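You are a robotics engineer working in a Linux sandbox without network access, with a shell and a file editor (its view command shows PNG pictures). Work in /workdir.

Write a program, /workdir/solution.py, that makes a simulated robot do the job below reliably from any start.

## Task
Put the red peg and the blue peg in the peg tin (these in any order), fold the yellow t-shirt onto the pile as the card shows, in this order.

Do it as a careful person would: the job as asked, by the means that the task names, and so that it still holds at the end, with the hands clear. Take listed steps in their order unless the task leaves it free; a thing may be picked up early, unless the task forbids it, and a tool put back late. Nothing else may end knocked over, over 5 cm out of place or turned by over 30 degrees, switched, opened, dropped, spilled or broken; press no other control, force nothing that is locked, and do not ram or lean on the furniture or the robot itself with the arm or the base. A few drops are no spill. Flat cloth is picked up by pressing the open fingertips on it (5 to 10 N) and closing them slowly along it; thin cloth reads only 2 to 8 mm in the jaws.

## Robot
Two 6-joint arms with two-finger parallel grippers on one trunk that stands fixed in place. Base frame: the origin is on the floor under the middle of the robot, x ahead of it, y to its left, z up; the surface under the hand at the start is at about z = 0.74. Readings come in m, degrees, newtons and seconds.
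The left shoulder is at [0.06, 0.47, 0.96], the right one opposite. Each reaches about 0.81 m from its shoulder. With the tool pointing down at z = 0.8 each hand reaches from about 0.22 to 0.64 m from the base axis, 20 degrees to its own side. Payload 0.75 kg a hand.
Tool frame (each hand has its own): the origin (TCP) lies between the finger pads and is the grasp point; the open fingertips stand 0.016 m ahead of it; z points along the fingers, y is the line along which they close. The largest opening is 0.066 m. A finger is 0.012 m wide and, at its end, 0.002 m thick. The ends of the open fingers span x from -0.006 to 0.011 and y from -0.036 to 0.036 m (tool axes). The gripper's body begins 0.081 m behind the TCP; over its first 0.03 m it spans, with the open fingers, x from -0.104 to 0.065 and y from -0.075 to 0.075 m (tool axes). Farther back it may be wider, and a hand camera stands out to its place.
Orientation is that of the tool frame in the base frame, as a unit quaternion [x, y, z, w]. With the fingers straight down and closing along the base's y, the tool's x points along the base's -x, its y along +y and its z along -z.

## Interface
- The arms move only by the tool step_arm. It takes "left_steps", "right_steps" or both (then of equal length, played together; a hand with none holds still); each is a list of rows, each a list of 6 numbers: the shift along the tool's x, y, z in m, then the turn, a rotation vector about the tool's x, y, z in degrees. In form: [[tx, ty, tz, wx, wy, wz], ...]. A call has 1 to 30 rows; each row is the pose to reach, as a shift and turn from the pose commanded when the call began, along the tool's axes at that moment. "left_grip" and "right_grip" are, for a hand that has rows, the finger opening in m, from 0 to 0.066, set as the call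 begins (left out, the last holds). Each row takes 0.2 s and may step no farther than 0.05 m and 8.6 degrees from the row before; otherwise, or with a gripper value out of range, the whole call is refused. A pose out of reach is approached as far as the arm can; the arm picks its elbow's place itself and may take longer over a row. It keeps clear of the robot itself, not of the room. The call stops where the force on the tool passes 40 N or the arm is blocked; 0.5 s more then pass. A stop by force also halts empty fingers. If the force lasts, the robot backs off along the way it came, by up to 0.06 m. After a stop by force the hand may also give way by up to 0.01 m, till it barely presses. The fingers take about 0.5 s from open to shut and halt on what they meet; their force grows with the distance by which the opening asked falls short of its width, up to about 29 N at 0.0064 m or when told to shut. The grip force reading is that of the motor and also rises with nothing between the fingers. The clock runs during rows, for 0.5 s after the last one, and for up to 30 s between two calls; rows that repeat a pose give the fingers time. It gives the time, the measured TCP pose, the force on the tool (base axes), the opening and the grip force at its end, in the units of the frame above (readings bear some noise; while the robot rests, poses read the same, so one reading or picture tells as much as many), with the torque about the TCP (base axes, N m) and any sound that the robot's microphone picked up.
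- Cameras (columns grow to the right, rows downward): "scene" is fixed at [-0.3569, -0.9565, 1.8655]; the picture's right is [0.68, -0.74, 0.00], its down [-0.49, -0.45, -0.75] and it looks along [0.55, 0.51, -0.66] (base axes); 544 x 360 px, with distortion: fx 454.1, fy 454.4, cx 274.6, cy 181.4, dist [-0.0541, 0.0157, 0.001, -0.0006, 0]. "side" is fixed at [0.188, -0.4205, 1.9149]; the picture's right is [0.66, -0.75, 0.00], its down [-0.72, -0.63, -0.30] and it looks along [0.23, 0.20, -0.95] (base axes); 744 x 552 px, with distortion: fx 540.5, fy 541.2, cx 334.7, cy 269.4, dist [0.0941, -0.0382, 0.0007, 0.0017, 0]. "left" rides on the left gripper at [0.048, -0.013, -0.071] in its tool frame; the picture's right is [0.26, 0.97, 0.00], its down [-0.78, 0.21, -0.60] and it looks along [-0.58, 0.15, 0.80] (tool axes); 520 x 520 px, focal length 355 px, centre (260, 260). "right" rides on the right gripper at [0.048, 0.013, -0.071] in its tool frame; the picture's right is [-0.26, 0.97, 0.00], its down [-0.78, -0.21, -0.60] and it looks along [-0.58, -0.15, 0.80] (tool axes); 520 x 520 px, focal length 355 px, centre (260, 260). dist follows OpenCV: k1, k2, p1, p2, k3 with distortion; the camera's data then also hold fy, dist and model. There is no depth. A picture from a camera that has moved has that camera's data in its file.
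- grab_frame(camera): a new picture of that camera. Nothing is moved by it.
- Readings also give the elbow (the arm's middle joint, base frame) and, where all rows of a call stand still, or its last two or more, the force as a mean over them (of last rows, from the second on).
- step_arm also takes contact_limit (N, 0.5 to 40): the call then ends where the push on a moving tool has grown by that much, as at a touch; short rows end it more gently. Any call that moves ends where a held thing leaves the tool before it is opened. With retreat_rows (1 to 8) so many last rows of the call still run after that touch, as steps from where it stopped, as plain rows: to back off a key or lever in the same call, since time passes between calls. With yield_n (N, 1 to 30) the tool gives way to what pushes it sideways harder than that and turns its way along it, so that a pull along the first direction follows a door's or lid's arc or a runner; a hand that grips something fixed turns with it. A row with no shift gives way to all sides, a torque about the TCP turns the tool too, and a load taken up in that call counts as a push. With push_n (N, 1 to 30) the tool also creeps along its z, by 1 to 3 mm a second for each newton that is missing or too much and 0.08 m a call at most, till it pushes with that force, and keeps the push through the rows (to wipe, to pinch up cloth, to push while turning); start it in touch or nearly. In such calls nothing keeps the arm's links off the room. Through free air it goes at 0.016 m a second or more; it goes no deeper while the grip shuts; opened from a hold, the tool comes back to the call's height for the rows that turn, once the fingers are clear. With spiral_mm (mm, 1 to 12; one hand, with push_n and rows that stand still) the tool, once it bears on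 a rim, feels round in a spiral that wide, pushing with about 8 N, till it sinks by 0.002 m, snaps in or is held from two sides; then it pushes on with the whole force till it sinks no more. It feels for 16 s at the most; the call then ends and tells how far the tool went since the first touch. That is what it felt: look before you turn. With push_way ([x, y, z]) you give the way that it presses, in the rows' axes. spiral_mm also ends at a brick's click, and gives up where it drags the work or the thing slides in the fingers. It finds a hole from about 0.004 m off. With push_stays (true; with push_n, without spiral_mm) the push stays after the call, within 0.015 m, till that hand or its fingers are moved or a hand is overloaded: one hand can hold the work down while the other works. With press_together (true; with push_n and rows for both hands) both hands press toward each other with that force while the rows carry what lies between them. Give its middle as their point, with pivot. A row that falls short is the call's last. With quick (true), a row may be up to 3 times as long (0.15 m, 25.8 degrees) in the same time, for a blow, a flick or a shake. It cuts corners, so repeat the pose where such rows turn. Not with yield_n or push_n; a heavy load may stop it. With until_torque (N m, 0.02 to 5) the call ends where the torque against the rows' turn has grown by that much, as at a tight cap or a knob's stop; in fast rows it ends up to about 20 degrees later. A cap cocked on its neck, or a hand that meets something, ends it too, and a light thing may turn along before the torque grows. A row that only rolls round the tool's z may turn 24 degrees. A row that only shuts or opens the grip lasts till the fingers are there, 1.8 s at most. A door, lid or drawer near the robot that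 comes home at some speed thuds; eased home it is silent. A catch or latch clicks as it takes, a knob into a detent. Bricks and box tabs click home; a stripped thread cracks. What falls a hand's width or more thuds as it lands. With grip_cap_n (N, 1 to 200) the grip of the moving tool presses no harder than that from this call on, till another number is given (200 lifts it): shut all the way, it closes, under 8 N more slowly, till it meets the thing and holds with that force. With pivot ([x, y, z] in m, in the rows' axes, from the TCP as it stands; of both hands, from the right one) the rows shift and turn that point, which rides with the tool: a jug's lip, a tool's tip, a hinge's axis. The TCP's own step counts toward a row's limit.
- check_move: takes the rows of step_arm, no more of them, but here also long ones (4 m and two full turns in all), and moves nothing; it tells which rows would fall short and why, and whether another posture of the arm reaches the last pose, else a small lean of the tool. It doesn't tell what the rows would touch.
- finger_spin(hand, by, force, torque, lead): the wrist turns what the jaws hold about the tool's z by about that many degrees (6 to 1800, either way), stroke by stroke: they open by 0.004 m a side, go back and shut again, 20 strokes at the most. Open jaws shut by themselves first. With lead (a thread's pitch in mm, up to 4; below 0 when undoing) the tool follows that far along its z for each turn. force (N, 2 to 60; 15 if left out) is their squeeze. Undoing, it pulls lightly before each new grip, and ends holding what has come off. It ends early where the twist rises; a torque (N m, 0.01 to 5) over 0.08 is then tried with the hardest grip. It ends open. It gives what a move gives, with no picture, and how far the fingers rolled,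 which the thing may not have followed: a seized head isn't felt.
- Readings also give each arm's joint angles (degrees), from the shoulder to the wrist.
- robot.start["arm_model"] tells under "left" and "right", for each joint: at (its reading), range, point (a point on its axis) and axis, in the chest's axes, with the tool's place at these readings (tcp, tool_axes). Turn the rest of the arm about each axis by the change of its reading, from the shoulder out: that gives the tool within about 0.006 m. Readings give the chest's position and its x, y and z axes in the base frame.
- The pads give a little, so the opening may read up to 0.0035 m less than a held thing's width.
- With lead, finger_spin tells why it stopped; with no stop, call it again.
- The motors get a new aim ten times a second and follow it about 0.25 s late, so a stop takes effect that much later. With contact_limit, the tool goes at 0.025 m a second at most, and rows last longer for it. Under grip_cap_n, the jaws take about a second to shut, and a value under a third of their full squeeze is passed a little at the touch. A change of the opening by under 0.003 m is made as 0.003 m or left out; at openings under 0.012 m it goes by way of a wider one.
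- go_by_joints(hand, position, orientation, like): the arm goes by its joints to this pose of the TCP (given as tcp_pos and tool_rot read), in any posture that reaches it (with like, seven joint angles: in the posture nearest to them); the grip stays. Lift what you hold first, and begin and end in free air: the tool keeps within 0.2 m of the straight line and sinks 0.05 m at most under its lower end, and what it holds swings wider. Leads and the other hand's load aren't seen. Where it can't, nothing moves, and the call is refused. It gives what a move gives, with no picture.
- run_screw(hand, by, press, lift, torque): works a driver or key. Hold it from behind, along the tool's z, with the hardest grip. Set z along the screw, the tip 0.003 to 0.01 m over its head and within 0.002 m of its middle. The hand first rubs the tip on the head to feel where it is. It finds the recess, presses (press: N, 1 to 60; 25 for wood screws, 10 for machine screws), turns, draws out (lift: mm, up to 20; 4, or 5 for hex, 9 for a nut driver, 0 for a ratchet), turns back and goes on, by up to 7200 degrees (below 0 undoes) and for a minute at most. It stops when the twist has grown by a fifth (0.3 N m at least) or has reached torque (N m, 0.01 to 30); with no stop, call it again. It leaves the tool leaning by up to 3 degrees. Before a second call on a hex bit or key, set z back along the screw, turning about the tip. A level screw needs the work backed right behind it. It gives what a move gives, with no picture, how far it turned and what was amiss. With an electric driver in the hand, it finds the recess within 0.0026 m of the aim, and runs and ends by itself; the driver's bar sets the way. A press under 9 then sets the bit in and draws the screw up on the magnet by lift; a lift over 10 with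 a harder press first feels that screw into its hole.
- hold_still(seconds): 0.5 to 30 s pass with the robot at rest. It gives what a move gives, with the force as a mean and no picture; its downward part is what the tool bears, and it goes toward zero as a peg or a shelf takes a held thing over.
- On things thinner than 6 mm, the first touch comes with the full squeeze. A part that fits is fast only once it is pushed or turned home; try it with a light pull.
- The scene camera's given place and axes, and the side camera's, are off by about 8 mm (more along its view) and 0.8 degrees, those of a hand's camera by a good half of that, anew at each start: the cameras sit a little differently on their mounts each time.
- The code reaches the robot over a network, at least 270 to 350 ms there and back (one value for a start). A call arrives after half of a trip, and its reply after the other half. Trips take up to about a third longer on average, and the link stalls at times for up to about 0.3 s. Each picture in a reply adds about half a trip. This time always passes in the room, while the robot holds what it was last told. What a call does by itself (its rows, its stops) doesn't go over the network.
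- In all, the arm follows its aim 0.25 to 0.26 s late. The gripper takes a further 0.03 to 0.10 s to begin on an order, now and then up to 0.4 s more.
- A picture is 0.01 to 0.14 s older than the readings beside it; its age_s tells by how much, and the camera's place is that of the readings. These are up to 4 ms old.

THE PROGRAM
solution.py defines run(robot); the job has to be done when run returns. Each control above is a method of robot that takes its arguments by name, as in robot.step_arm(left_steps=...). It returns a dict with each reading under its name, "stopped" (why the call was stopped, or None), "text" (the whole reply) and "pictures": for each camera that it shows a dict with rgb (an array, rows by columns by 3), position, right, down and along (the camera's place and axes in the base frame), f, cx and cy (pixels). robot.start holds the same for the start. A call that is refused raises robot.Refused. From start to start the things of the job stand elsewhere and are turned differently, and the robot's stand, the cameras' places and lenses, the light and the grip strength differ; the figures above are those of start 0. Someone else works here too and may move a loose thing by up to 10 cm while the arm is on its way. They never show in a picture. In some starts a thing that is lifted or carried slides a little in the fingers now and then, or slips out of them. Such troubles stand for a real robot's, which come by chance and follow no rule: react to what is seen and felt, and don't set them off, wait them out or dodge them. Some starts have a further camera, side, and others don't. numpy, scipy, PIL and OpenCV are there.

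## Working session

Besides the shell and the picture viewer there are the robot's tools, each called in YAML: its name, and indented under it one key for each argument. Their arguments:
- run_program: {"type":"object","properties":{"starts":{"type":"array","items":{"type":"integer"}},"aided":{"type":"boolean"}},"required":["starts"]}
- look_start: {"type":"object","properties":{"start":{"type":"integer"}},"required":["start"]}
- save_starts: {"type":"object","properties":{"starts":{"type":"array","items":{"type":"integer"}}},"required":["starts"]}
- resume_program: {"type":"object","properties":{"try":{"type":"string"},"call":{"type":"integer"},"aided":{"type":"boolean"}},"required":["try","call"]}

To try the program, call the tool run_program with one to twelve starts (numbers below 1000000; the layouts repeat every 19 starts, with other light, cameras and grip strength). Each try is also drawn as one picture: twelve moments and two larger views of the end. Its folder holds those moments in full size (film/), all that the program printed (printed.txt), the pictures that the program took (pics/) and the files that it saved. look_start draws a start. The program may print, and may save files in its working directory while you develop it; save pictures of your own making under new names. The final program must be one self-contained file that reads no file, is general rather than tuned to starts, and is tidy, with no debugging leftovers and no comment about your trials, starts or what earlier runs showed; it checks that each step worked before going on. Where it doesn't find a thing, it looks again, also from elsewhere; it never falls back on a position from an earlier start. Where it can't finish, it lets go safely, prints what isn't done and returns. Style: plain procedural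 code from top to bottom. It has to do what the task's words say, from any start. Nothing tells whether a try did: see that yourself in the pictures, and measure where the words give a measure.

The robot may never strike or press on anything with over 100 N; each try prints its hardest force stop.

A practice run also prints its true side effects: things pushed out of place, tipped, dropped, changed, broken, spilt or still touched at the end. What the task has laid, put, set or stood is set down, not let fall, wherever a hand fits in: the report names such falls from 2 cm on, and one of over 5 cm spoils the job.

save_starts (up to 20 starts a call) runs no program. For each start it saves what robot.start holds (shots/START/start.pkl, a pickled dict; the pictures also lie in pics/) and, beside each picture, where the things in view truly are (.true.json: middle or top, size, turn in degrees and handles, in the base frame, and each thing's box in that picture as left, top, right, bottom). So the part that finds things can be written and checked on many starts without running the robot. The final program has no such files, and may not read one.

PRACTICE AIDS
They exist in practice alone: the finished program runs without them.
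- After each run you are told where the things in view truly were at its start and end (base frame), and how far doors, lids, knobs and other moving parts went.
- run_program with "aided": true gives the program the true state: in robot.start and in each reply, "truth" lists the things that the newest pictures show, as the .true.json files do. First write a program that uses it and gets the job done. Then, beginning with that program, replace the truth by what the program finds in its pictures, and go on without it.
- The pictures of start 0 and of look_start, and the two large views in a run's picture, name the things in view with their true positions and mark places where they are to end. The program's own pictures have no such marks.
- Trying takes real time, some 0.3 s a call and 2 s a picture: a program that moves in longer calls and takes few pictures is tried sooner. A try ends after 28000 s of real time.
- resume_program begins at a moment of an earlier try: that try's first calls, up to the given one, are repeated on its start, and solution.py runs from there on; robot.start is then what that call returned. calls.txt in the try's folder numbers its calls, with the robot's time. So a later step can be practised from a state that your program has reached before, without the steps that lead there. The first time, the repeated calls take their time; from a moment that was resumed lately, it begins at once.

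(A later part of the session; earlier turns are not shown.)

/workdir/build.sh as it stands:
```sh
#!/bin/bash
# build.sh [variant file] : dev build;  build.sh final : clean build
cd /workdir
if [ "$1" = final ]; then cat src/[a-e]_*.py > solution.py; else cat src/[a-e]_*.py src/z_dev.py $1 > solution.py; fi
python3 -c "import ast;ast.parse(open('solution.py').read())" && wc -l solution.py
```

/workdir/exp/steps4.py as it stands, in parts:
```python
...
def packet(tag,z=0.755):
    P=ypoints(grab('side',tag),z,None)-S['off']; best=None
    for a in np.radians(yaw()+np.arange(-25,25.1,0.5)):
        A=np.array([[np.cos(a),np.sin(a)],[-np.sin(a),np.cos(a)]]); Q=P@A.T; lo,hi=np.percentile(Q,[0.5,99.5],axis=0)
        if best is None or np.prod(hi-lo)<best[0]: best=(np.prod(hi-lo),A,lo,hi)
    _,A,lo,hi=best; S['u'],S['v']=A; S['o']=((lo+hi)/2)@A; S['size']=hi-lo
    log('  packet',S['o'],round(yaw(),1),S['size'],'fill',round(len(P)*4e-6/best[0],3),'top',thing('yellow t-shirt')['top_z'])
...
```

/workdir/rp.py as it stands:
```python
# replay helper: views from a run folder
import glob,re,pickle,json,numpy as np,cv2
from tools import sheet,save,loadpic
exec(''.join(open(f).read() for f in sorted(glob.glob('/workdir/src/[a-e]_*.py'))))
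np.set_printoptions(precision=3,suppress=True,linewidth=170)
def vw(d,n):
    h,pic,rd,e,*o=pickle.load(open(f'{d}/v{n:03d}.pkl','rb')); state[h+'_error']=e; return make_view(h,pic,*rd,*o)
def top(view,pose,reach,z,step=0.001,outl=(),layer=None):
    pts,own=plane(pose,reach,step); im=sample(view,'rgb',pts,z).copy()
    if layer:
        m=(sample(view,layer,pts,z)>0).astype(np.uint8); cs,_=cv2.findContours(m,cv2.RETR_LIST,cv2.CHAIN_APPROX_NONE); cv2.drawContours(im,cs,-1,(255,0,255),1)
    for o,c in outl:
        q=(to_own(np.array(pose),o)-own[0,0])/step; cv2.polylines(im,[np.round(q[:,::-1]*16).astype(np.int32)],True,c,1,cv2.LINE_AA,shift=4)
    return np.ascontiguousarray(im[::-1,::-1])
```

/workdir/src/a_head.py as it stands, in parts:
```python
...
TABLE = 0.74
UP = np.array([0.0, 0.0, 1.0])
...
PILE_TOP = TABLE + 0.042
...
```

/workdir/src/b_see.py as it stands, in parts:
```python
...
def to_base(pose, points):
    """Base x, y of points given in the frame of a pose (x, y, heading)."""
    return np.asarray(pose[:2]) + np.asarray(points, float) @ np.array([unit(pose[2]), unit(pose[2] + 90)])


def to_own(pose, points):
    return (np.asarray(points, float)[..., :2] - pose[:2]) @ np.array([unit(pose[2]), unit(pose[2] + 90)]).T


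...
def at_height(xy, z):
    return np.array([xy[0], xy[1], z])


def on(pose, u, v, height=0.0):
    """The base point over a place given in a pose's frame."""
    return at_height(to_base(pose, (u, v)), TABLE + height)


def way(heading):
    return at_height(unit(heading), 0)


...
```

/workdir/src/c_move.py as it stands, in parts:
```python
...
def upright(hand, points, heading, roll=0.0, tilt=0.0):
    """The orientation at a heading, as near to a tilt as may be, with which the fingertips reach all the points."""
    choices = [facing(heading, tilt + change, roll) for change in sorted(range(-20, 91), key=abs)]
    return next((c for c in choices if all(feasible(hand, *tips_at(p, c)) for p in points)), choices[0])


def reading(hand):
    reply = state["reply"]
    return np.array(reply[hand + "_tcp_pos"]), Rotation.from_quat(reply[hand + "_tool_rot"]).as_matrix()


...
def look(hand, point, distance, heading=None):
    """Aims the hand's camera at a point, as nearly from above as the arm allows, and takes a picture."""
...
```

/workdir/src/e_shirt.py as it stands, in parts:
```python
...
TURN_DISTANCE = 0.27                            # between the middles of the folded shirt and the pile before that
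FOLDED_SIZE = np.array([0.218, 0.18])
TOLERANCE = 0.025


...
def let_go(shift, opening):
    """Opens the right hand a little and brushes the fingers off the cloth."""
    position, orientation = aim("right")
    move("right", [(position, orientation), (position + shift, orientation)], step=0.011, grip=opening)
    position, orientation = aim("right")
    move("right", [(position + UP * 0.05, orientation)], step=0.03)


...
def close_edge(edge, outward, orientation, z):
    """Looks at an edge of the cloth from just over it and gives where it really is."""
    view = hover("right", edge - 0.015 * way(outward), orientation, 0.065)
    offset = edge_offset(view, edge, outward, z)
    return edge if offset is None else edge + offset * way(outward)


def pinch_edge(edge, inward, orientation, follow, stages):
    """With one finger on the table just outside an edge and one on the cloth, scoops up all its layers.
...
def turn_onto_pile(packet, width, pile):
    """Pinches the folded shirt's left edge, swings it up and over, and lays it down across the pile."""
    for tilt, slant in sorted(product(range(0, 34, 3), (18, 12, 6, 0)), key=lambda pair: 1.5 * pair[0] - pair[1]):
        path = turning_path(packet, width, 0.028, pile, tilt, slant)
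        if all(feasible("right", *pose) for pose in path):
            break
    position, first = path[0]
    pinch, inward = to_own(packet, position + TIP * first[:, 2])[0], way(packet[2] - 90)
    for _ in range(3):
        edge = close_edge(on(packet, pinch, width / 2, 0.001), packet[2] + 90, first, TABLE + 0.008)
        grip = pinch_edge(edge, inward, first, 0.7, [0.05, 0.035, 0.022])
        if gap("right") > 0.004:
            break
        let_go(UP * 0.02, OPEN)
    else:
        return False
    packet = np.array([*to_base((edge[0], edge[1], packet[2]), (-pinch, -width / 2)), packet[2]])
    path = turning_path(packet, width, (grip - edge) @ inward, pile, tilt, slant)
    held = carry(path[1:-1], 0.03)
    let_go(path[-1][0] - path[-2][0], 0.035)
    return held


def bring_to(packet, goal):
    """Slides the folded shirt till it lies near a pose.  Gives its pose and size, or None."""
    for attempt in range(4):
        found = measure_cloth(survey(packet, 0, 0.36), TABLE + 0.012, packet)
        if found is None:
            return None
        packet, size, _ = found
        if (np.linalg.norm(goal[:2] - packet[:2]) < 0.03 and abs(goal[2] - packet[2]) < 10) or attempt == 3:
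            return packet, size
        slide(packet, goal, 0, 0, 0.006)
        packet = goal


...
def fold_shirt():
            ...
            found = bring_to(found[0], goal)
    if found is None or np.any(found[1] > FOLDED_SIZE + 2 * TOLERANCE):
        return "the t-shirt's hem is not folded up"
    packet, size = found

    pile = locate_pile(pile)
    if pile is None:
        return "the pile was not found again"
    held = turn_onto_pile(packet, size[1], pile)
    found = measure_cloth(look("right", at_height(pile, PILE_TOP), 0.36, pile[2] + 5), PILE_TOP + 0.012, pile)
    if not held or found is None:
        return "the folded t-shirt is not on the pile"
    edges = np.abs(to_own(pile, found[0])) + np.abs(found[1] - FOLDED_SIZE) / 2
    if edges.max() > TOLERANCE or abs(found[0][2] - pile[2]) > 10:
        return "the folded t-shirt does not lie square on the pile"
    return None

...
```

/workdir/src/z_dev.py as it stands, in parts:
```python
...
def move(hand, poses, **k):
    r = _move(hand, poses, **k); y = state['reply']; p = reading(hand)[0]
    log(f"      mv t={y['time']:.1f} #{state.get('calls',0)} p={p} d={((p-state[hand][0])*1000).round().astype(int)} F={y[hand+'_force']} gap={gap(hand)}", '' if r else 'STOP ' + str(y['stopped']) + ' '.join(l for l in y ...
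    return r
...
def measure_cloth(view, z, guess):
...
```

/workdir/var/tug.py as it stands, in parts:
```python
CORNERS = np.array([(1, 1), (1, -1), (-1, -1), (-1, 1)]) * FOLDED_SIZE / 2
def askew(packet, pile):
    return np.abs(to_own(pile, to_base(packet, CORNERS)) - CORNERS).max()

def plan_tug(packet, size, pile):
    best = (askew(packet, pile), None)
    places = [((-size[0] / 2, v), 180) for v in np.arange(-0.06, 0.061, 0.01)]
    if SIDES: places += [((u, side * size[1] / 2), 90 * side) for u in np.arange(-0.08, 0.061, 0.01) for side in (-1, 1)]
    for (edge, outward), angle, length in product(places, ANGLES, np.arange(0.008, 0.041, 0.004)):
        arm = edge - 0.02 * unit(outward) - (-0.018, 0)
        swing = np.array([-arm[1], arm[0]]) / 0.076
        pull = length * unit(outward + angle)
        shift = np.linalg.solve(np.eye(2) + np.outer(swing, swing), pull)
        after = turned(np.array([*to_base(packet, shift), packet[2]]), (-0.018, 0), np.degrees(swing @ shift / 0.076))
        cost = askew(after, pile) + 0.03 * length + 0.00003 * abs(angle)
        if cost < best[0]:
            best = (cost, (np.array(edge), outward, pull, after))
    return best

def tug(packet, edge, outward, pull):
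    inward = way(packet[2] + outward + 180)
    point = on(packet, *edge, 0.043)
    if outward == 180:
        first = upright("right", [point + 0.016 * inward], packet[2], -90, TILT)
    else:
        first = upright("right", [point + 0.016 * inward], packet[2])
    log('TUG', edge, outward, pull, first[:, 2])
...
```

```bash
cd /workdir; cat src/d_pegs.py src/z_dev.py; cat sm.sh; cat fin.py; cat t34.py
```

```text
# ---------------------------------------------------------------- pegs

PEG_AREA = ((0.44, 0.12), (0.25, 0.36))         # middle and half size of the left hand's part of the table
PEG_LOOKOUTS = [(0.38, 0.15), (0.36, 0.0), (0.38, 0.28), (0.33, -0.1), (0.52, 0.1), (0.3, 0.1), (0.52, 0.3)]


def calibrate_left(shirt):
    """Finds the left wrist's error from the shirt, whose true pose the right hand has measured."""
    views = [look("left", on(shirt, u, v), 0.42) for u, v in ((0.28, 0.2), (0.12, 0.14))]
    guesses = [(pitch, side, 0) for pitch in (-4, 0, 4) for side in (-4, 0, 4)]
    fit_outline(views, "yellow", SHIRT, TABLE + 0.002, shirt, freedom=0, wrists=guesses)
    agree = max(search_outline(view, "yellow", SHIRT, TABLE + 0.002, shirt, 0.004, [0], 0.004)[1] for view in views)
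    if agree < 0.8 or np.abs(state["left_error"]).max() > 9:
        state["left_error"] = np.zeros(3)


def heading_of(orientation):
    return bearing(orientation[:, 1]) - 90


def grip_over(point, axis):
    """An orientation of the left hand that closes across an axis at a point; None if out of reach."""
    outward = bearing(point - SHOULDER["left"])
    now = np.clip(wrap(heading_of(aim("left")[1]) - outward), -60, 60)
    roll = now + wrap(axis - outward - now, 180)
    rolls = [roll, wrap(roll + 180)] if abs(now) < 35 and abs(roll) > 55 else [roll]
    for angle, roll, direction in product(range(0, 31, 3), rolls, (outward, outward / 2 - 90, 180)):
        orientation = leaning(facing(outward + roll), direction, angle)
        if all(feasible("left", *tips_at(point + UP * z, orientation)) for z in (-0.004, 0.07)):
            return orientation
    return None


def locate_tin(tin=None):
    """Finds the tin from close by, and from above if need be.  Gives its pose and the close view, or None."""
    heading = 0 if tin is None else tin[2]
    for spot in [None] + PEG_LOOKOUTS:
        if spot is not None:
            tin = find_tin(look("left", at_height(spot, TABLE), 0.4), PEG_AREA[0], 0.33)
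        for _ in range(3):
            orientation = None if tin is None else grip_over(at_height(tin, TIN_RIM), tin[2])
            if orientation is None:
                break
            view = hover("left", at_height(tin[:2] + 0.035 * orientation[:2, 0], TIN_RIM), orientation, 0.045)
            before, tin = tin, find_tin(view, tin, 0.12)
            if tin is not None and np.linalg.norm(tin[:2] - before[:2]) < 0.015:
                return np.array([*tin[:2], heading + wrap(tin[2] - heading, 180)]), view
    return None


def in_tin(view, colour, tin):
    """The place of a peg's head in the tin's frame; None if it isn't seen in there."""
    places = [to_own(tin, head.mean(0)) for head in blobs(view, colour, PEG_TOP + 0.004, tin, 0.1, 0.001) if len(head) > 60]
    return next((place for place in places if np.all(np.abs(place) < (0.066, 0.033))), None)


def locate_peg(colour, hint=None):
    """Finds a peg from above, then from just over it.  Gives its pose, or None."""
    for spot in ([] if hint is None else [hint[:2]]) + PEG_LOOKOUTS:
        peg = find_peg(look("left", at_height(spot, TABLE), 0.38), colour, *PEG_AREA)
        for _ in range(3):
            orientation = None if peg is None else grip_over(at_height(peg, TABLE), peg[2])
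            if orientation is None:
                break
            view = hover("left", at_height(peg[:2] - 0.025 * unit(heading_of(orientation)), TABLE), orientation, 0.065)
            before, peg = peg, find_peg(view, colour, peg, 0.15)
            if peg is not None and np.linalg.norm(peg[:2] - before[:2]) < 0.02:
                return peg
    return None


def lower_to(point, orientation, entry=None, grip=None):
    """Brings the left hand's fingertips down to a point, allowing for how the arm trails its command.

    Down to the height of the tin's rim they keep over `entry`.  Gives how far above the point they came to rest.
    """
    entry = point if entry is None else entry
    move("left", [tips_at(entry + UP * height, orientation) for height in (0.07, 0.045)], step=0.03, grip=grip)
    trail = np.zeros(3)
    for stop in (entry + UP * 0.033, entry + UP * 0.021, point + UP * 0.015, point, point):
        trail = 0.3 * trail + 0.7 * (state["left"][0] - reading("left")[0])
        move("left", [tips_at(stop + trail, orientation)], step=0.012)
        short = reading("left")[0][2] - tips_at(point, orientation)[0][2]
        if short < 0.004 or state["reply"]["left_force"][2] > 10:
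            break
    return short


def lift_left(grip=None):
    move("left", [(at_height(reading("left")[0], TIN_RIM + 0.06), aim("left")[1])], step=0.02, grip=grip)


def tin_stayed(tin, orientation):
    """Looks past the peg in the hand at one end of the tin, and tells whether that is still in its place."""
    rim = at_height(tin, TIN_RIM)
    choices = [leaning(orientation, bearing(rim - SHOULDER["left"]), angle) for angle in range(0, 21, 4)]
    poses = [(rim - choice @ (-0.055, -0.062, 0.096), choice) for choice in choices]
    travel("left", *next((pose for pose in poses if feasible("left", *pose)), poses[0]))
    return search_outline(take_picture("left"), "green", TIN, TIN_RIM, tin, 0.008, [0], 0.001)[1] > 0.75


def carry_peg(peg, tin, offset):
    """Takes a peg by its middle and lays it in the tin, `offset` from the middle line, or else back on the table.

    Gives the place where the hand ended.
    """
    home = at_height(peg, TABLE + 0.003)
    grasp = grip_over(home, peg[2])
    if grasp is None:
        return peg
    lower_to(home, grasp, grip=0.042)
    move("left", [], grip=0.0, hold=2)
    for allowed in (0.011, 0.017):                                          # at last it may lie on the other peg
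        lift_left()
        slot, entry = (on(tin, 0, v, 0.009) for v in (offset, np.clip(offset, -0.012, 0.012)))
        release = grip_over(slot, tin[2])
        if release is None or not (holds_peg() and tin_stayed(tin, release) and holds_peg()):
            break
        slant = UP * 0.045 * abs((release @ grasp.T @ way(peg[2]))[2])      # one end of the peg hangs this much lower
        if lower_to(slot + slant, release, entry + slant) < allowed:
            move("left", [], grip=gap("left") + 0.01, hold=1)
            break
        offset += 0.003 * np.sign(offset)
    if holds_peg():
        lift_left()
        travel("left", *tips_at(home + UP * 0.07, grasp))
        lower_to(home, grasp)
        move("left", [], grip=0.03, hold=1)
    lift_left(max(gap("left"), 0.025))
    return reading("left")[0]


def put_pegs_in_tin():
    """Gives the colours of the pegs that are not seen in the tin at the end."""
    missing, tin, hints = ["red", "blue"], None, {}
    for attempt in range(9):
        found = locate_tin(tin)
        if found is None:
            break
        tin, view = found
        places = {colour: in_tin(view, colour, tin) for colour in ("red", "blue")}
        missing = [colour for colour, place in places.items() if place is None]
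        if not missing or attempt == 8:
            break
        colour = missing[attempt // 3 % len(missing)]
        peg = locate_peg(colour, hints.get(colour))
        if peg is not None:
            taken = [place[1] for place in places.values() if place is not None]
            offset = np.copysign(np.clip(0.026 - abs(taken[0]), 0.012, 0.021), -taken[0]) if taken else 0.012
            hints[colour] = carry_peg(peg, tin, offset)
    return missing


# ---- development hooks
import os, re, time, pickle
np.set_printoptions(precision=4, suppress=True, linewidth=200)
K = int(re.search(r'start(\d+)', os.getcwd()).group(1)) if 'start' in os.getcwd() else 0
def log(*a):
    with open('log.txt', 'a') as f: print(*a, file=f)
def _short(x):
    if isinstance(x, dict): return 'view'
    if isinstance(x, (tuple, list)): return '(' + ','.join(_short(y) for y in x) + ')' if len(x) < 6 else '[..]'
    if isinstance(x, np.ndarray): return str(x.round(3)) if x.size <= 3 else '#'
    return f'{x:.4f}' if isinstance(x, float) else str(x)
def _trace(name):
    f = globals()[name]
    def g(*a, **k):
        r = f(*a, **k); log(f"{state['reply']['time']:.1f} #{state.get('calls',0)} {name}{_short(a)} -> {_short(r)}"); return r
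    globals()[name] = g
_move = move
def move(hand, poses, **k):
    r = _move(hand, poses, **k); y = state['reply']; p = reading(hand)[0]
    log(f"      mv t={y['time']:.1f} #{state.get('calls',0)} p={p} d={((p-state[hand][0])*1000).round().astype(int)} F={y[hand+'_force']} gap={gap(hand)}", '' if r else 'STOP ' + str(y['stopped']) + ' '.join(l for l in y['text'].split('\n') if 'out of reach' in l), [l for l in y['text'].split('\n') if 'sound' in l.lower() or 'heard' in l] or '')
    return r
def dump(view, pose, reach, z, tag, outl=()):
    pts, own = plane(pose, reach, 0.001); im = sample(view, 'rgb', pts, z).copy()
    for o, c in outl:
        q = (to_own(np.array(pose), o) - own[0, 0]) / 0.001; cv2.polylines(im, [np.round(q[:, ::-1] * 16).astype(np.int32)], True, c, 1, cv2.LINE_AA, shift=4)
    state['n'] = state.get('n', 0) + 1; cv2.imwrite(f"o{state['n']:02d}_{tag}.png", im[::-1, ::-1, ::-1])
_mc = measure_cloth
def measure_cloth(view, z, guess):
    r = _mc(view, z, guess)
    if r is not None:
        box = to_base(r[0], np.array([(1, 1), (1, -1), (-1, -1), (-1, 1)]) * r[1] / 2)
        if z > PILE_TOP:
            dump(view, guess, (0.17, 0.15), z, 'final', [(box, (255, 0, 0)), (to_base(guess, FOLDED), (0, 0, 255))]); log('FINAL', (to_own(guess, r[0]) * 1000).round(), round(r[0][2] - guess[2], 1), (r[1] * 1000).round(), round(len(r[2]) * 4e-6 / np.prod(r[1]), 3))
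        elif r[1][0] > 0.33: dump(view, r[0], (0.25, 0.15), z, 'strip', [(box, (255, 0, 0))])
        else: dump(view, r[0], (0.17, 0.15), z, 'packet', [(box, (255, 0, 0))])
    return r
_fs = find_shirt
def find_shirt(view, left_of=-1.0):
    r = _fs(view, left_of)
    if left_of > -1 and r is not None: dump(view, (*to_base(r, (0.22, 0.06)), r[2]), (0.25, 0.22), TABLE + .003, 'half', [(to_base(r, SHIRT), (255, 0, 0))])
    return r
_fsl = find_sleeve
def find_sleeve(view, shirt, side, *a):
    r = _fsl(view, shirt, side, *a)
    if a: dump(view, (*to_base(shirt, (0.3, 0.19 * side)), shirt[2]), (0.11, 0.11), TABLE + .003, 'sl' + 'RxL'[side + 1], [(to_base(shirt, SHIRT), (255, 0, 0))] + ([] if r is None else [(to_base(r, SHIRT), (0, 0, 255))]))
    return r
_cal = calibrate
def calibrate(views, *a):
    r = _cal(views, *a); log('ERR', views[0]['hand'], state[views[0]['hand'] + '_error']); return r
_cl = calibrate_left
def calibrate_left(s):
    _cl(s); log('ERR left', state['left_error'])
for _n in 'tin_stayed lower_to find_tin find_peg in_tin carry_peg calibrate gather find_shirt find_sleeve find_pile fold_corner fold_sleeve press slide measure_cloth edge_offset pinch_edge fold_hem_up turn_onto_pile'.split(): _trace(_n)
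_tpth = turning_path
def turning_path(*a):
    state['turn'] = a[4:]; return _tpth(*a)
_top = turn_onto_pile
def turn_onto_pile(*a):
    r = _top(*a); log('TURN', *state['turn']); return r
class _Count:
    def __init__(s, r): s.r = r; s.start = r.start; s.Refused = r.Refused
    def step_arm(s, **k): state['calls'] = state.get('calls', 0) + 1; return s.r.step_arm(**k)
    def grab_frame(s, **k):
        state['calls'] = state.get('calls', 0) + 1; r = s.r.grab_frame(**k)
        if 'truth' in r: pickle.dump(r['truth'], open(f"t{state['calls']:03d}.pkl", 'wb'))
        return r
_tp = take_picture
def take_picture(hand):
    v = _tp(hand); y = state['reply']
    pickle.dump((hand, y['pictures'][hand], reading(hand), state.get(hand + '_error', np.zeros(3)), gap(hand) > OPEN - 0.003), open(f"v{state['calls']:03d}.pkl", 'wb')); return v
_run = run
def run(robot):
    if 'variant' in globals(): variant()
    _run(_Count(robot))
# sm.sh RUN : one line per try
for d in $(ls -d runs/$1_* | sort -t t -k3 -n); do echo ${d##*start} $(grep -h -E "VARIANT" $d/log.txt | cut -c1-10) $(grep -h -E "^HEMTILT|^TURN|FINAL" $d/log.txt | cut -c1-48) stops $(grep -c STOP $d/log.txt) slides $(grep -c " slide" $d/log.txt); done
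# fin.py RUN starts [cols]: last right-camera picture, enlarged top view with the pile's true outline
import sys
from rp import *
ims=[]
ks=sys.argv[2].split(',') if len(sys.argv)>2 and sys.argv[2]!='all' else sorted((d.split('start')[-1] for d in glob.glob(f'runs/{sys.argv[1]}_*')),key=int)
cols=int(sys.argv[3]) if len(sys.argv)>3 else 4
for k in ks:
    d=f'runs/{sys.argv[1]}_start{k}'; L=open(d+'/log.txt').read().split('\n'); l=[l for l in L if 'measure_cloth' in l and '0.7940' in l]
    if not l: continue
    l=l[-1]; n=int(re.search(r'#(\d+)',l).group(1)); p=[float(x) for x in re.search(r'\[(.*?)\]',l).group(1).split()]
    state.clear(); v=vw(d,n); im=top(v,p,(0.14,0.13),PILE_TOP+.008,0.0007,outl=[(to_base(p,np.array([(1,1),(1,-1),(-1,-1),(-1,1)])*[.1145,.0945]),(0,0,255))]); cv2.putText(im,k,(2,14),0,0.5,(0,255,0),1); ims.append(im)
while len(ims)%cols: ims.append(ims[0]*0)
cv2.imwrite('v/a.png',np.vstack([np.hstack(ims[i:i+cols]) for i in range(0,len(ims),cols)])[...,::-1])
import sys
from rp import *
rows=[]
for d in sorted(d for r in sys.argv[1].split(',') for d in glob.glob(f'runs/{r}_start*')):
    L=open(d+'/log.txt').read(); k=int(d.split('start')[1])
    m=re.search(r'FINAL \[(.*?)\] (\S+) \[(.*?)\] (\S+)',L)
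    if not m: continue
    A=lambda s:np.array(s.split(),float)
    P=A(re.findall(r'find_pile\(view\) -> \[(.*?)\]',L)[-1])
    pk,sz=map(A,re.findall(r'measure_cloth\(view,0.7520.*-> \(\[(.*?)\],\[(.*?)\]',L)[-1])
    t=re.search(r'TURN (\d+) (\d+)',L)
    ls=L.split('\n'); i=[j for j,l in enumerate(ls) if 'pinch_edge' in l][-1]
    g=A(re.search(r'-> \[(.*?)\]',ls[i]).group(1)); hp=A(re.search(r'p=\[(.*?)\]',ls[i-1]).group(1)); gp=float(re.search(r'gap=([\d.]+)',ls[i-1]).group(1))
    j=next(j for j in range(i+1,len(ls)) if ' mv ' in ls[j]); he=A(re.search(r'p=\[(.*?)\]',ls[j]).group(1))
    r=lambda x:(np.array(x)*1000).round().astype(int)
    rows.append((k%19,d[5:8],k,f"ga{L.count(' gather')} t{t.group(1)} s{t.group(2):2s} pileyaw {P[2]:4.0f} pk {r(to_own(P,pk))} {pk[2]-P[2]:5.1f} sz {r(sz)} pinch u {r(to_own(pk,hp))[0]:3d} gap {gp*1000:4.1f} end u {r(to_own(P,he))[0]:3d} => [{m.group(1)}] yaw {m.group(2)} [{m.group(3)}] {m.group(4)}"))
for r in sorted(rows): print(*r)
```

```bash
cd /workdir; python3 t34.py 027,026,025 | cut -c1-170
```

```text
0 025 1064 ga4 t0 s18 pileyaw  -13 pk [  0 268]  -0.0 sz [232 162] pinch u   3 gap  8.4 end u   2 => [-4. -2.] yaw 5.5 [216. 184.] 0.929
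0 026 931 ga2 t0 s18 pileyaw  -13 pk [  8 264]   1.0 sz [213 168] pinch u  20 gap  8.8 end u  13 => [2. 3.] yaw -5.5 [208. 177.] 0.787
0 027 1197 ga2 t0 s18 pileyaw  -14 pk [  0 265]   1.4 sz [227 161] pinch u  11 gap  7.8 end u  12 => [ 4. -1.] yaw 1.5 [216. 184.] 0.85
1 025 1084 ga1 t0 s18 pileyaw   -5 pk [ -3 272]   1.9 sz [237 162] pinch u  11 gap  7.0 end u   3 => [-17.   7.] yaw 8.5 [222. 165.] 0.946
1 026 951 ga1 t0 s18 pileyaw   -5 pk [  1 272]  -3.6 sz [224 174] pinch u  11 gap  8.2 end u   3 => [-17.   6.] yaw -1.5 [212. 188.] 0.827
1 026 1122 ga1 t0 s18 pileyaw   -5 pk [ -2 272]   3.0 sz [234 169] pinch u  19 gap  8.7 end u  15 => [-9.  4.] yaw -2.5 [223. 177.] 0.849
1 027 1198 ga1 t0 s18 pileyaw   -5 pk [ -3 272]   1.4 sz [236 171] pinch u  10 gap 10.9 end u  11 => [-6. -1.] yaw -2.5 [224. 187.] 0.844
2 025 1142 ga1 t0 s18 pileyaw   -2 pk [ -1 263]  -0.5 sz [236 161] pinch u  13 gap  8.4 end u  10 => [7. 2.] yaw 2.5 [218. 184.] 0.85
2 026 1085 ga1 t0 s18 pileyaw   -3 pk [  1 264]   2.6 sz [233 163] pinch u  19 gap  9.4 end u  13 => [ 0. -9.] yaw -2.0 [221. 185.] 0.816
3 025 972 ga0 t0 s0  pileyaw   28 pk [ 19 258]   1.9 sz [228 170] pinch u   3 gap  8.9 end u   8 => [ 6. -7.] yaw 0.0 [216. 181.] 0.845
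3 027 1200 ga0 t0 s0  pileyaw   29 pk [ 39 266]  -0.9 sz [226 161] pinch u   6 gap  9.5 end u  12 => [ 4. -9.] yaw 4.5 [214. 177.] 0.816
4 025 916 ga1 t0 s18 pileyaw   -8 pk [  2 269]  -2.0 sz [230 158] pinch u   3 gap  8.4 end u   1 => [ 1. -5.] yaw 0.5 [217. 177.] 0.816
4 026 1011 ga1 t0 s18 pileyaw   -8 pk [ -1 265]  -0.9 sz [234 160] pinch u  20 gap 10.8 end u  15 => [ 2. -6.] yaw -5.5 [217. 181.] 0.858
5 025 1126 ga2 t0 s18 pileyaw   20 pk [ 29 258]  -1.1 sz [207 172] pinch u   2 gap 10.9 end u   6 => [ -3. -15.] yaw 9.5 [192. 178.] 0.841
5 026 955 ga2 t0 s18 pileyaw   20 pk [ 30 255]  -1.5 sz [227 163] pinch u   8 gap  8.6 end u   8 => [-1. -2.] yaw 0.0 [213. 186.] 0.93
5 026 1164 ga3 t0 s18 pileyaw   19 pk [ 27 256]   1.4 sz [220 164] pinch u  18 gap  8.4 end u  18 => [ 3. -7.] yaw -6.0 [218. 173.] 0.846
5 027 1202 ga2 t0 s18 pileyaw   20 pk [ 32 256]   0.0 sz [223 168] pinch u   8 gap  9.0 end u  12 => [ 5. -1.] yaw -1.0 [211. 181.] 0.853
6 025 956 ga0 t6 s6  pileyaw    6 pk [ -2 271]   0.0 sz [226 170] pinch u  17 gap  7.8 end u   4 => [ 6. -1.] yaw 0.5 [212. 191.] 0.849
6 027 1203 ga0 t0 s0  pileyaw    5 pk [ -4 271]   2.1 sz [233 162] pinch u   5 gap  8.4 end u   4 => [-3.  5.] yaw -1.0 [222. 179.] 0.836
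7 025 938 ga1 t0 s18 pileyaw   15 pk [ -3 272]  -0.6 sz [225 163] pinch u   5 gap  8.5 end u   9 => [-4. -8.] yaw 4.5 [218. 190.] 0.899
7 026 995 ga1 t0 s18 pileyaw   15 pk [  1 272]   0.8 sz [232 160] pinch u  12 gap 10.4 end u   9 => [-6. -3.] yaw 1.5 [217. 187.] 0.829
8 025 920 ga1 t0 s18 pileyaw  -25 pk [  7 267]  -1.7 sz [210 163] pinch u   2 gap  8.8 end u   2 => [-3. -1.] yaw -1.5 [206. 179.] 0.933
8 027 1205 ga1 t0 s18 pileyaw  -25 pk [  2 269]   0.5 sz [229 169] pinch u  10 gap  7.8 end u   9 => [-5. -3.] yaw 1.5 [220. 187.] 0.855
9 025 1016 ga0 t9 s0  pileyaw    4 pk [ -2 272]   1.5 sz [216 163] pinch u   2 gap  8.0 end u   3 => [10. -5.] yaw -1.5 [211. 187.] 0.797
9 027 1206 ga0 t6 s0  pileyaw    4 pk [ -2 270]  -1.0 sz [242 162] pinch u   3 gap  8.3 end u   6 => [2. 3.] yaw 2.5 [229. 183.] 0.909
10 026 922 ga1 t0 s18 pileyaw   14 pk [  1 268]  -1.9 sz [232 161] pinch u  10 gap  8.2 end u   7 => [-5. -2.] yaw -2.0 [218. 169.] 0.939
11 027 1208 ga1 t0 s18 pileyaw   -8 pk [ -3 264]  -1.3 sz [231 160] pinch u  10 gap  9.0 end u   9 => [ 6. -4.] yaw -3.5 [220. 187.] 0.819
12 025 1019 ga1 t0 s18 pileyaw    3 pk [ -1 271]  -0.0 sz [231 165] pinch u   2 gap  5.6 end u   5 => [-1. 11.] yaw 2.0 [213. 176.] 0.956
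12 027 1209 ga1 t0 s18 pileyaw    3 pk [ -1 274]   1.4 sz [235 166] pinch u  11 gap  9.1 end u  10 => [ 2. -0.] yaw -2.0 [223. 175.] 0.86
13 026 925 ga1 t0 s6  pileyaw   20 pk [ -1 266]  -0.7 sz [237 168] pinch u  11 gap  8.4 end u  10 => [-1.  1.] yaw 0.5 [228. 187.] 0.869
15 027 1212 ga1 t0 s18 pileyaw   22 pk [ -3 273]   2.1 sz [241 162] pinch u  12 gap  8.2 end u  16 => [-8.  6.] yaw 0.5 [225. 177.] 0.845
17 026 929 ga0 t0 s18 pileyaw   15 pk [ 18 260]  -2.8 sz [244 159] pinch u  11 gap  7.5 end u   5 => [ 7. -7.] yaw -7.5 [227. 173.] 0.933
17 027 1214 ga0 t0 s18 pileyaw   15 pk [ 21 256]  -2.8 sz [241 159] pinch u  10 gap  7.9 end u  12 => [18. -1.] yaw -8.5 [223. 177.] 0.899
18 025 1120 ga0 t3 s0  pileyaw   30 pk [ 81 214]  -2.1 sz [222 164] pinch u   0 gap  8.6 end u   7 => [15. -4.] yaw -4.0 [215. 178.] 0.802
18 026 987 ga0 t6 s0  pileyaw   29 pk [ 74 222]  -2.9 sz [224 179] pinch u  18 gap  9.5 end u  19 => [19. -3.] yaw -10.0 [217. 184.] 0.826
18 027 1215 ga0 t3 s0  pileyaw   29 pk [ 75 222]  -3.1 sz [223 162] pinch u   3 gap  8.7 end u   8 => [ 17. -12.] yaw -7.5 [217. 179.] 0.821
```

```bash
cd /workdir; python3 - <<'E'
p='src/e_shirt.py'; s=open(p).read()
s=s.replace('''FOLDED_SIZE = np.array([0.218, 0.18])
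''','''FOLDED_SIZE = np.array([0.218, 0.18])
CORNERS = np.array([(1, 1), (1, -1), (-1, -1), (-1, 1)]) * FOLDED_SIZE / 2
''')
s=s.replace('''def bring_to(packet, goal):''','''def askew(packet, pile):
    """How far the worst corner of the folded shirt lies from its place on the pile."""
    return np.abs(to_own(pile, to_base(packet, CORNERS)) - CORNERS).max()


def draw_back(packet, length, pile):
    """Draws a shirt that lies too far forward on the pile back by its near edge; held off its middle, it also turns."""
    v = np.clip(-0.008 * (packet[2] - pile[2]), -0.06, 0.06)
    ahead, inward = to_own(pile, to_base(packet, (0, v)))[0], way(packet[2])
    if ahead < 0.012:
        return
    edge = on(packet, -length / 2, v, PILE_TOP - TABLE + 0.001)
    orientation = upright("right", [edge + 0.016 * inward], packet[2], -90, 7)
    pinch_edge(close_edge(edge, packet[2] + 180, orientation, PILE_TOP + 0.015), inward, orientation, 0.8, CLOSING)
    start = reading("right")[0]
    end = start - (ahead + 0.003) * inward
    move("right", [(point, orientation) for point in (start + UP * 0.02, end + UP * 0.02, end + UP * 0.008)], step=0.01)
    let_go(UP * 0.012 - 0.03 * inward, 0.035)


def measure_on_pile(pile):
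    return measure_cloth(look("right", at_height(pile, PILE_TOP), 0.36, pile[2] + 5), PILE_TOP + 0.012, pile)


def bring_to(packet, goal):''')
s=s.replace("grip = pinch_edge(edge, inward, first, 0.7, [0.05, 0.035, 0.022])","grip = pinch_edge(edge, inward, first, 0.7, CLOSING)")
s=s.replace("TOLERANCE = 0.025\n","CLOSING = (0.05, 0.035, 0.022)                  # the stages in which the fingers close on the folded shirt\nTOLERANCE = 0.025\n")
old=s[s.index("    held = turn_onto_pile(packet, size[1], pile)"):s.index("    return None\n\n\n# ---------------------------------------------------------------- the job")]
new='''    found = measure_on_pile(pile) if turn_onto_pile(packet, size[1], pile) else None
    if found is not None and 0.02 < askew(found[0], pile) < 0.06:
        draw_back(found[0], found[1][0], pile)
        found = measure_on_pile(pile)
    if found is None:
        return "the folded t-shirt is not on the pile"
    if askew(found[0], pile) > TOLERANCE or np.abs(found[1] - FOLDED_SIZE).max() > TOLERANCE:
        return "the folded t-shirt does not lie square on the pile"
'''
s=s.replace(old,new)
open(p,'w').write(s)
p='src/z_dev.py'; s=open(p).read()
s=s.replace("fold_hem_up turn_onto_pile'","fold_hem_up turn_onto_pile draw_back askew'")
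open(p,'w').write(s)
E
./build.sh; python3 -c "
for k in range(1216,1260): print(k,k%19,end='; ')"
```

```text
1149 solution.py
1216 0; 1217 1; 1218 2; 1219 3; 1220 4; 1221 5; 1222 6; 1223 7; 1224 8; 1225 9; 1226 10; 1227 11; 1228 12; 1229 13; 1230 14; 1231 15; 1232 16; 1233 17; 1234 18; 1235 0; 1236 1; 1237 2; 1238 3; 1239 4; 1240 5; 1241 6; 1242 7; 1243 8; 1244 9; 1245 10; 1246 11; 1247 12; 1248 13; 1249 14; 1250 15; 1251 16; 1252 17; 1253 18; 1254 0; 1255 1; 1256 2; 1257 3; 1258 4; 1259 5; 
```

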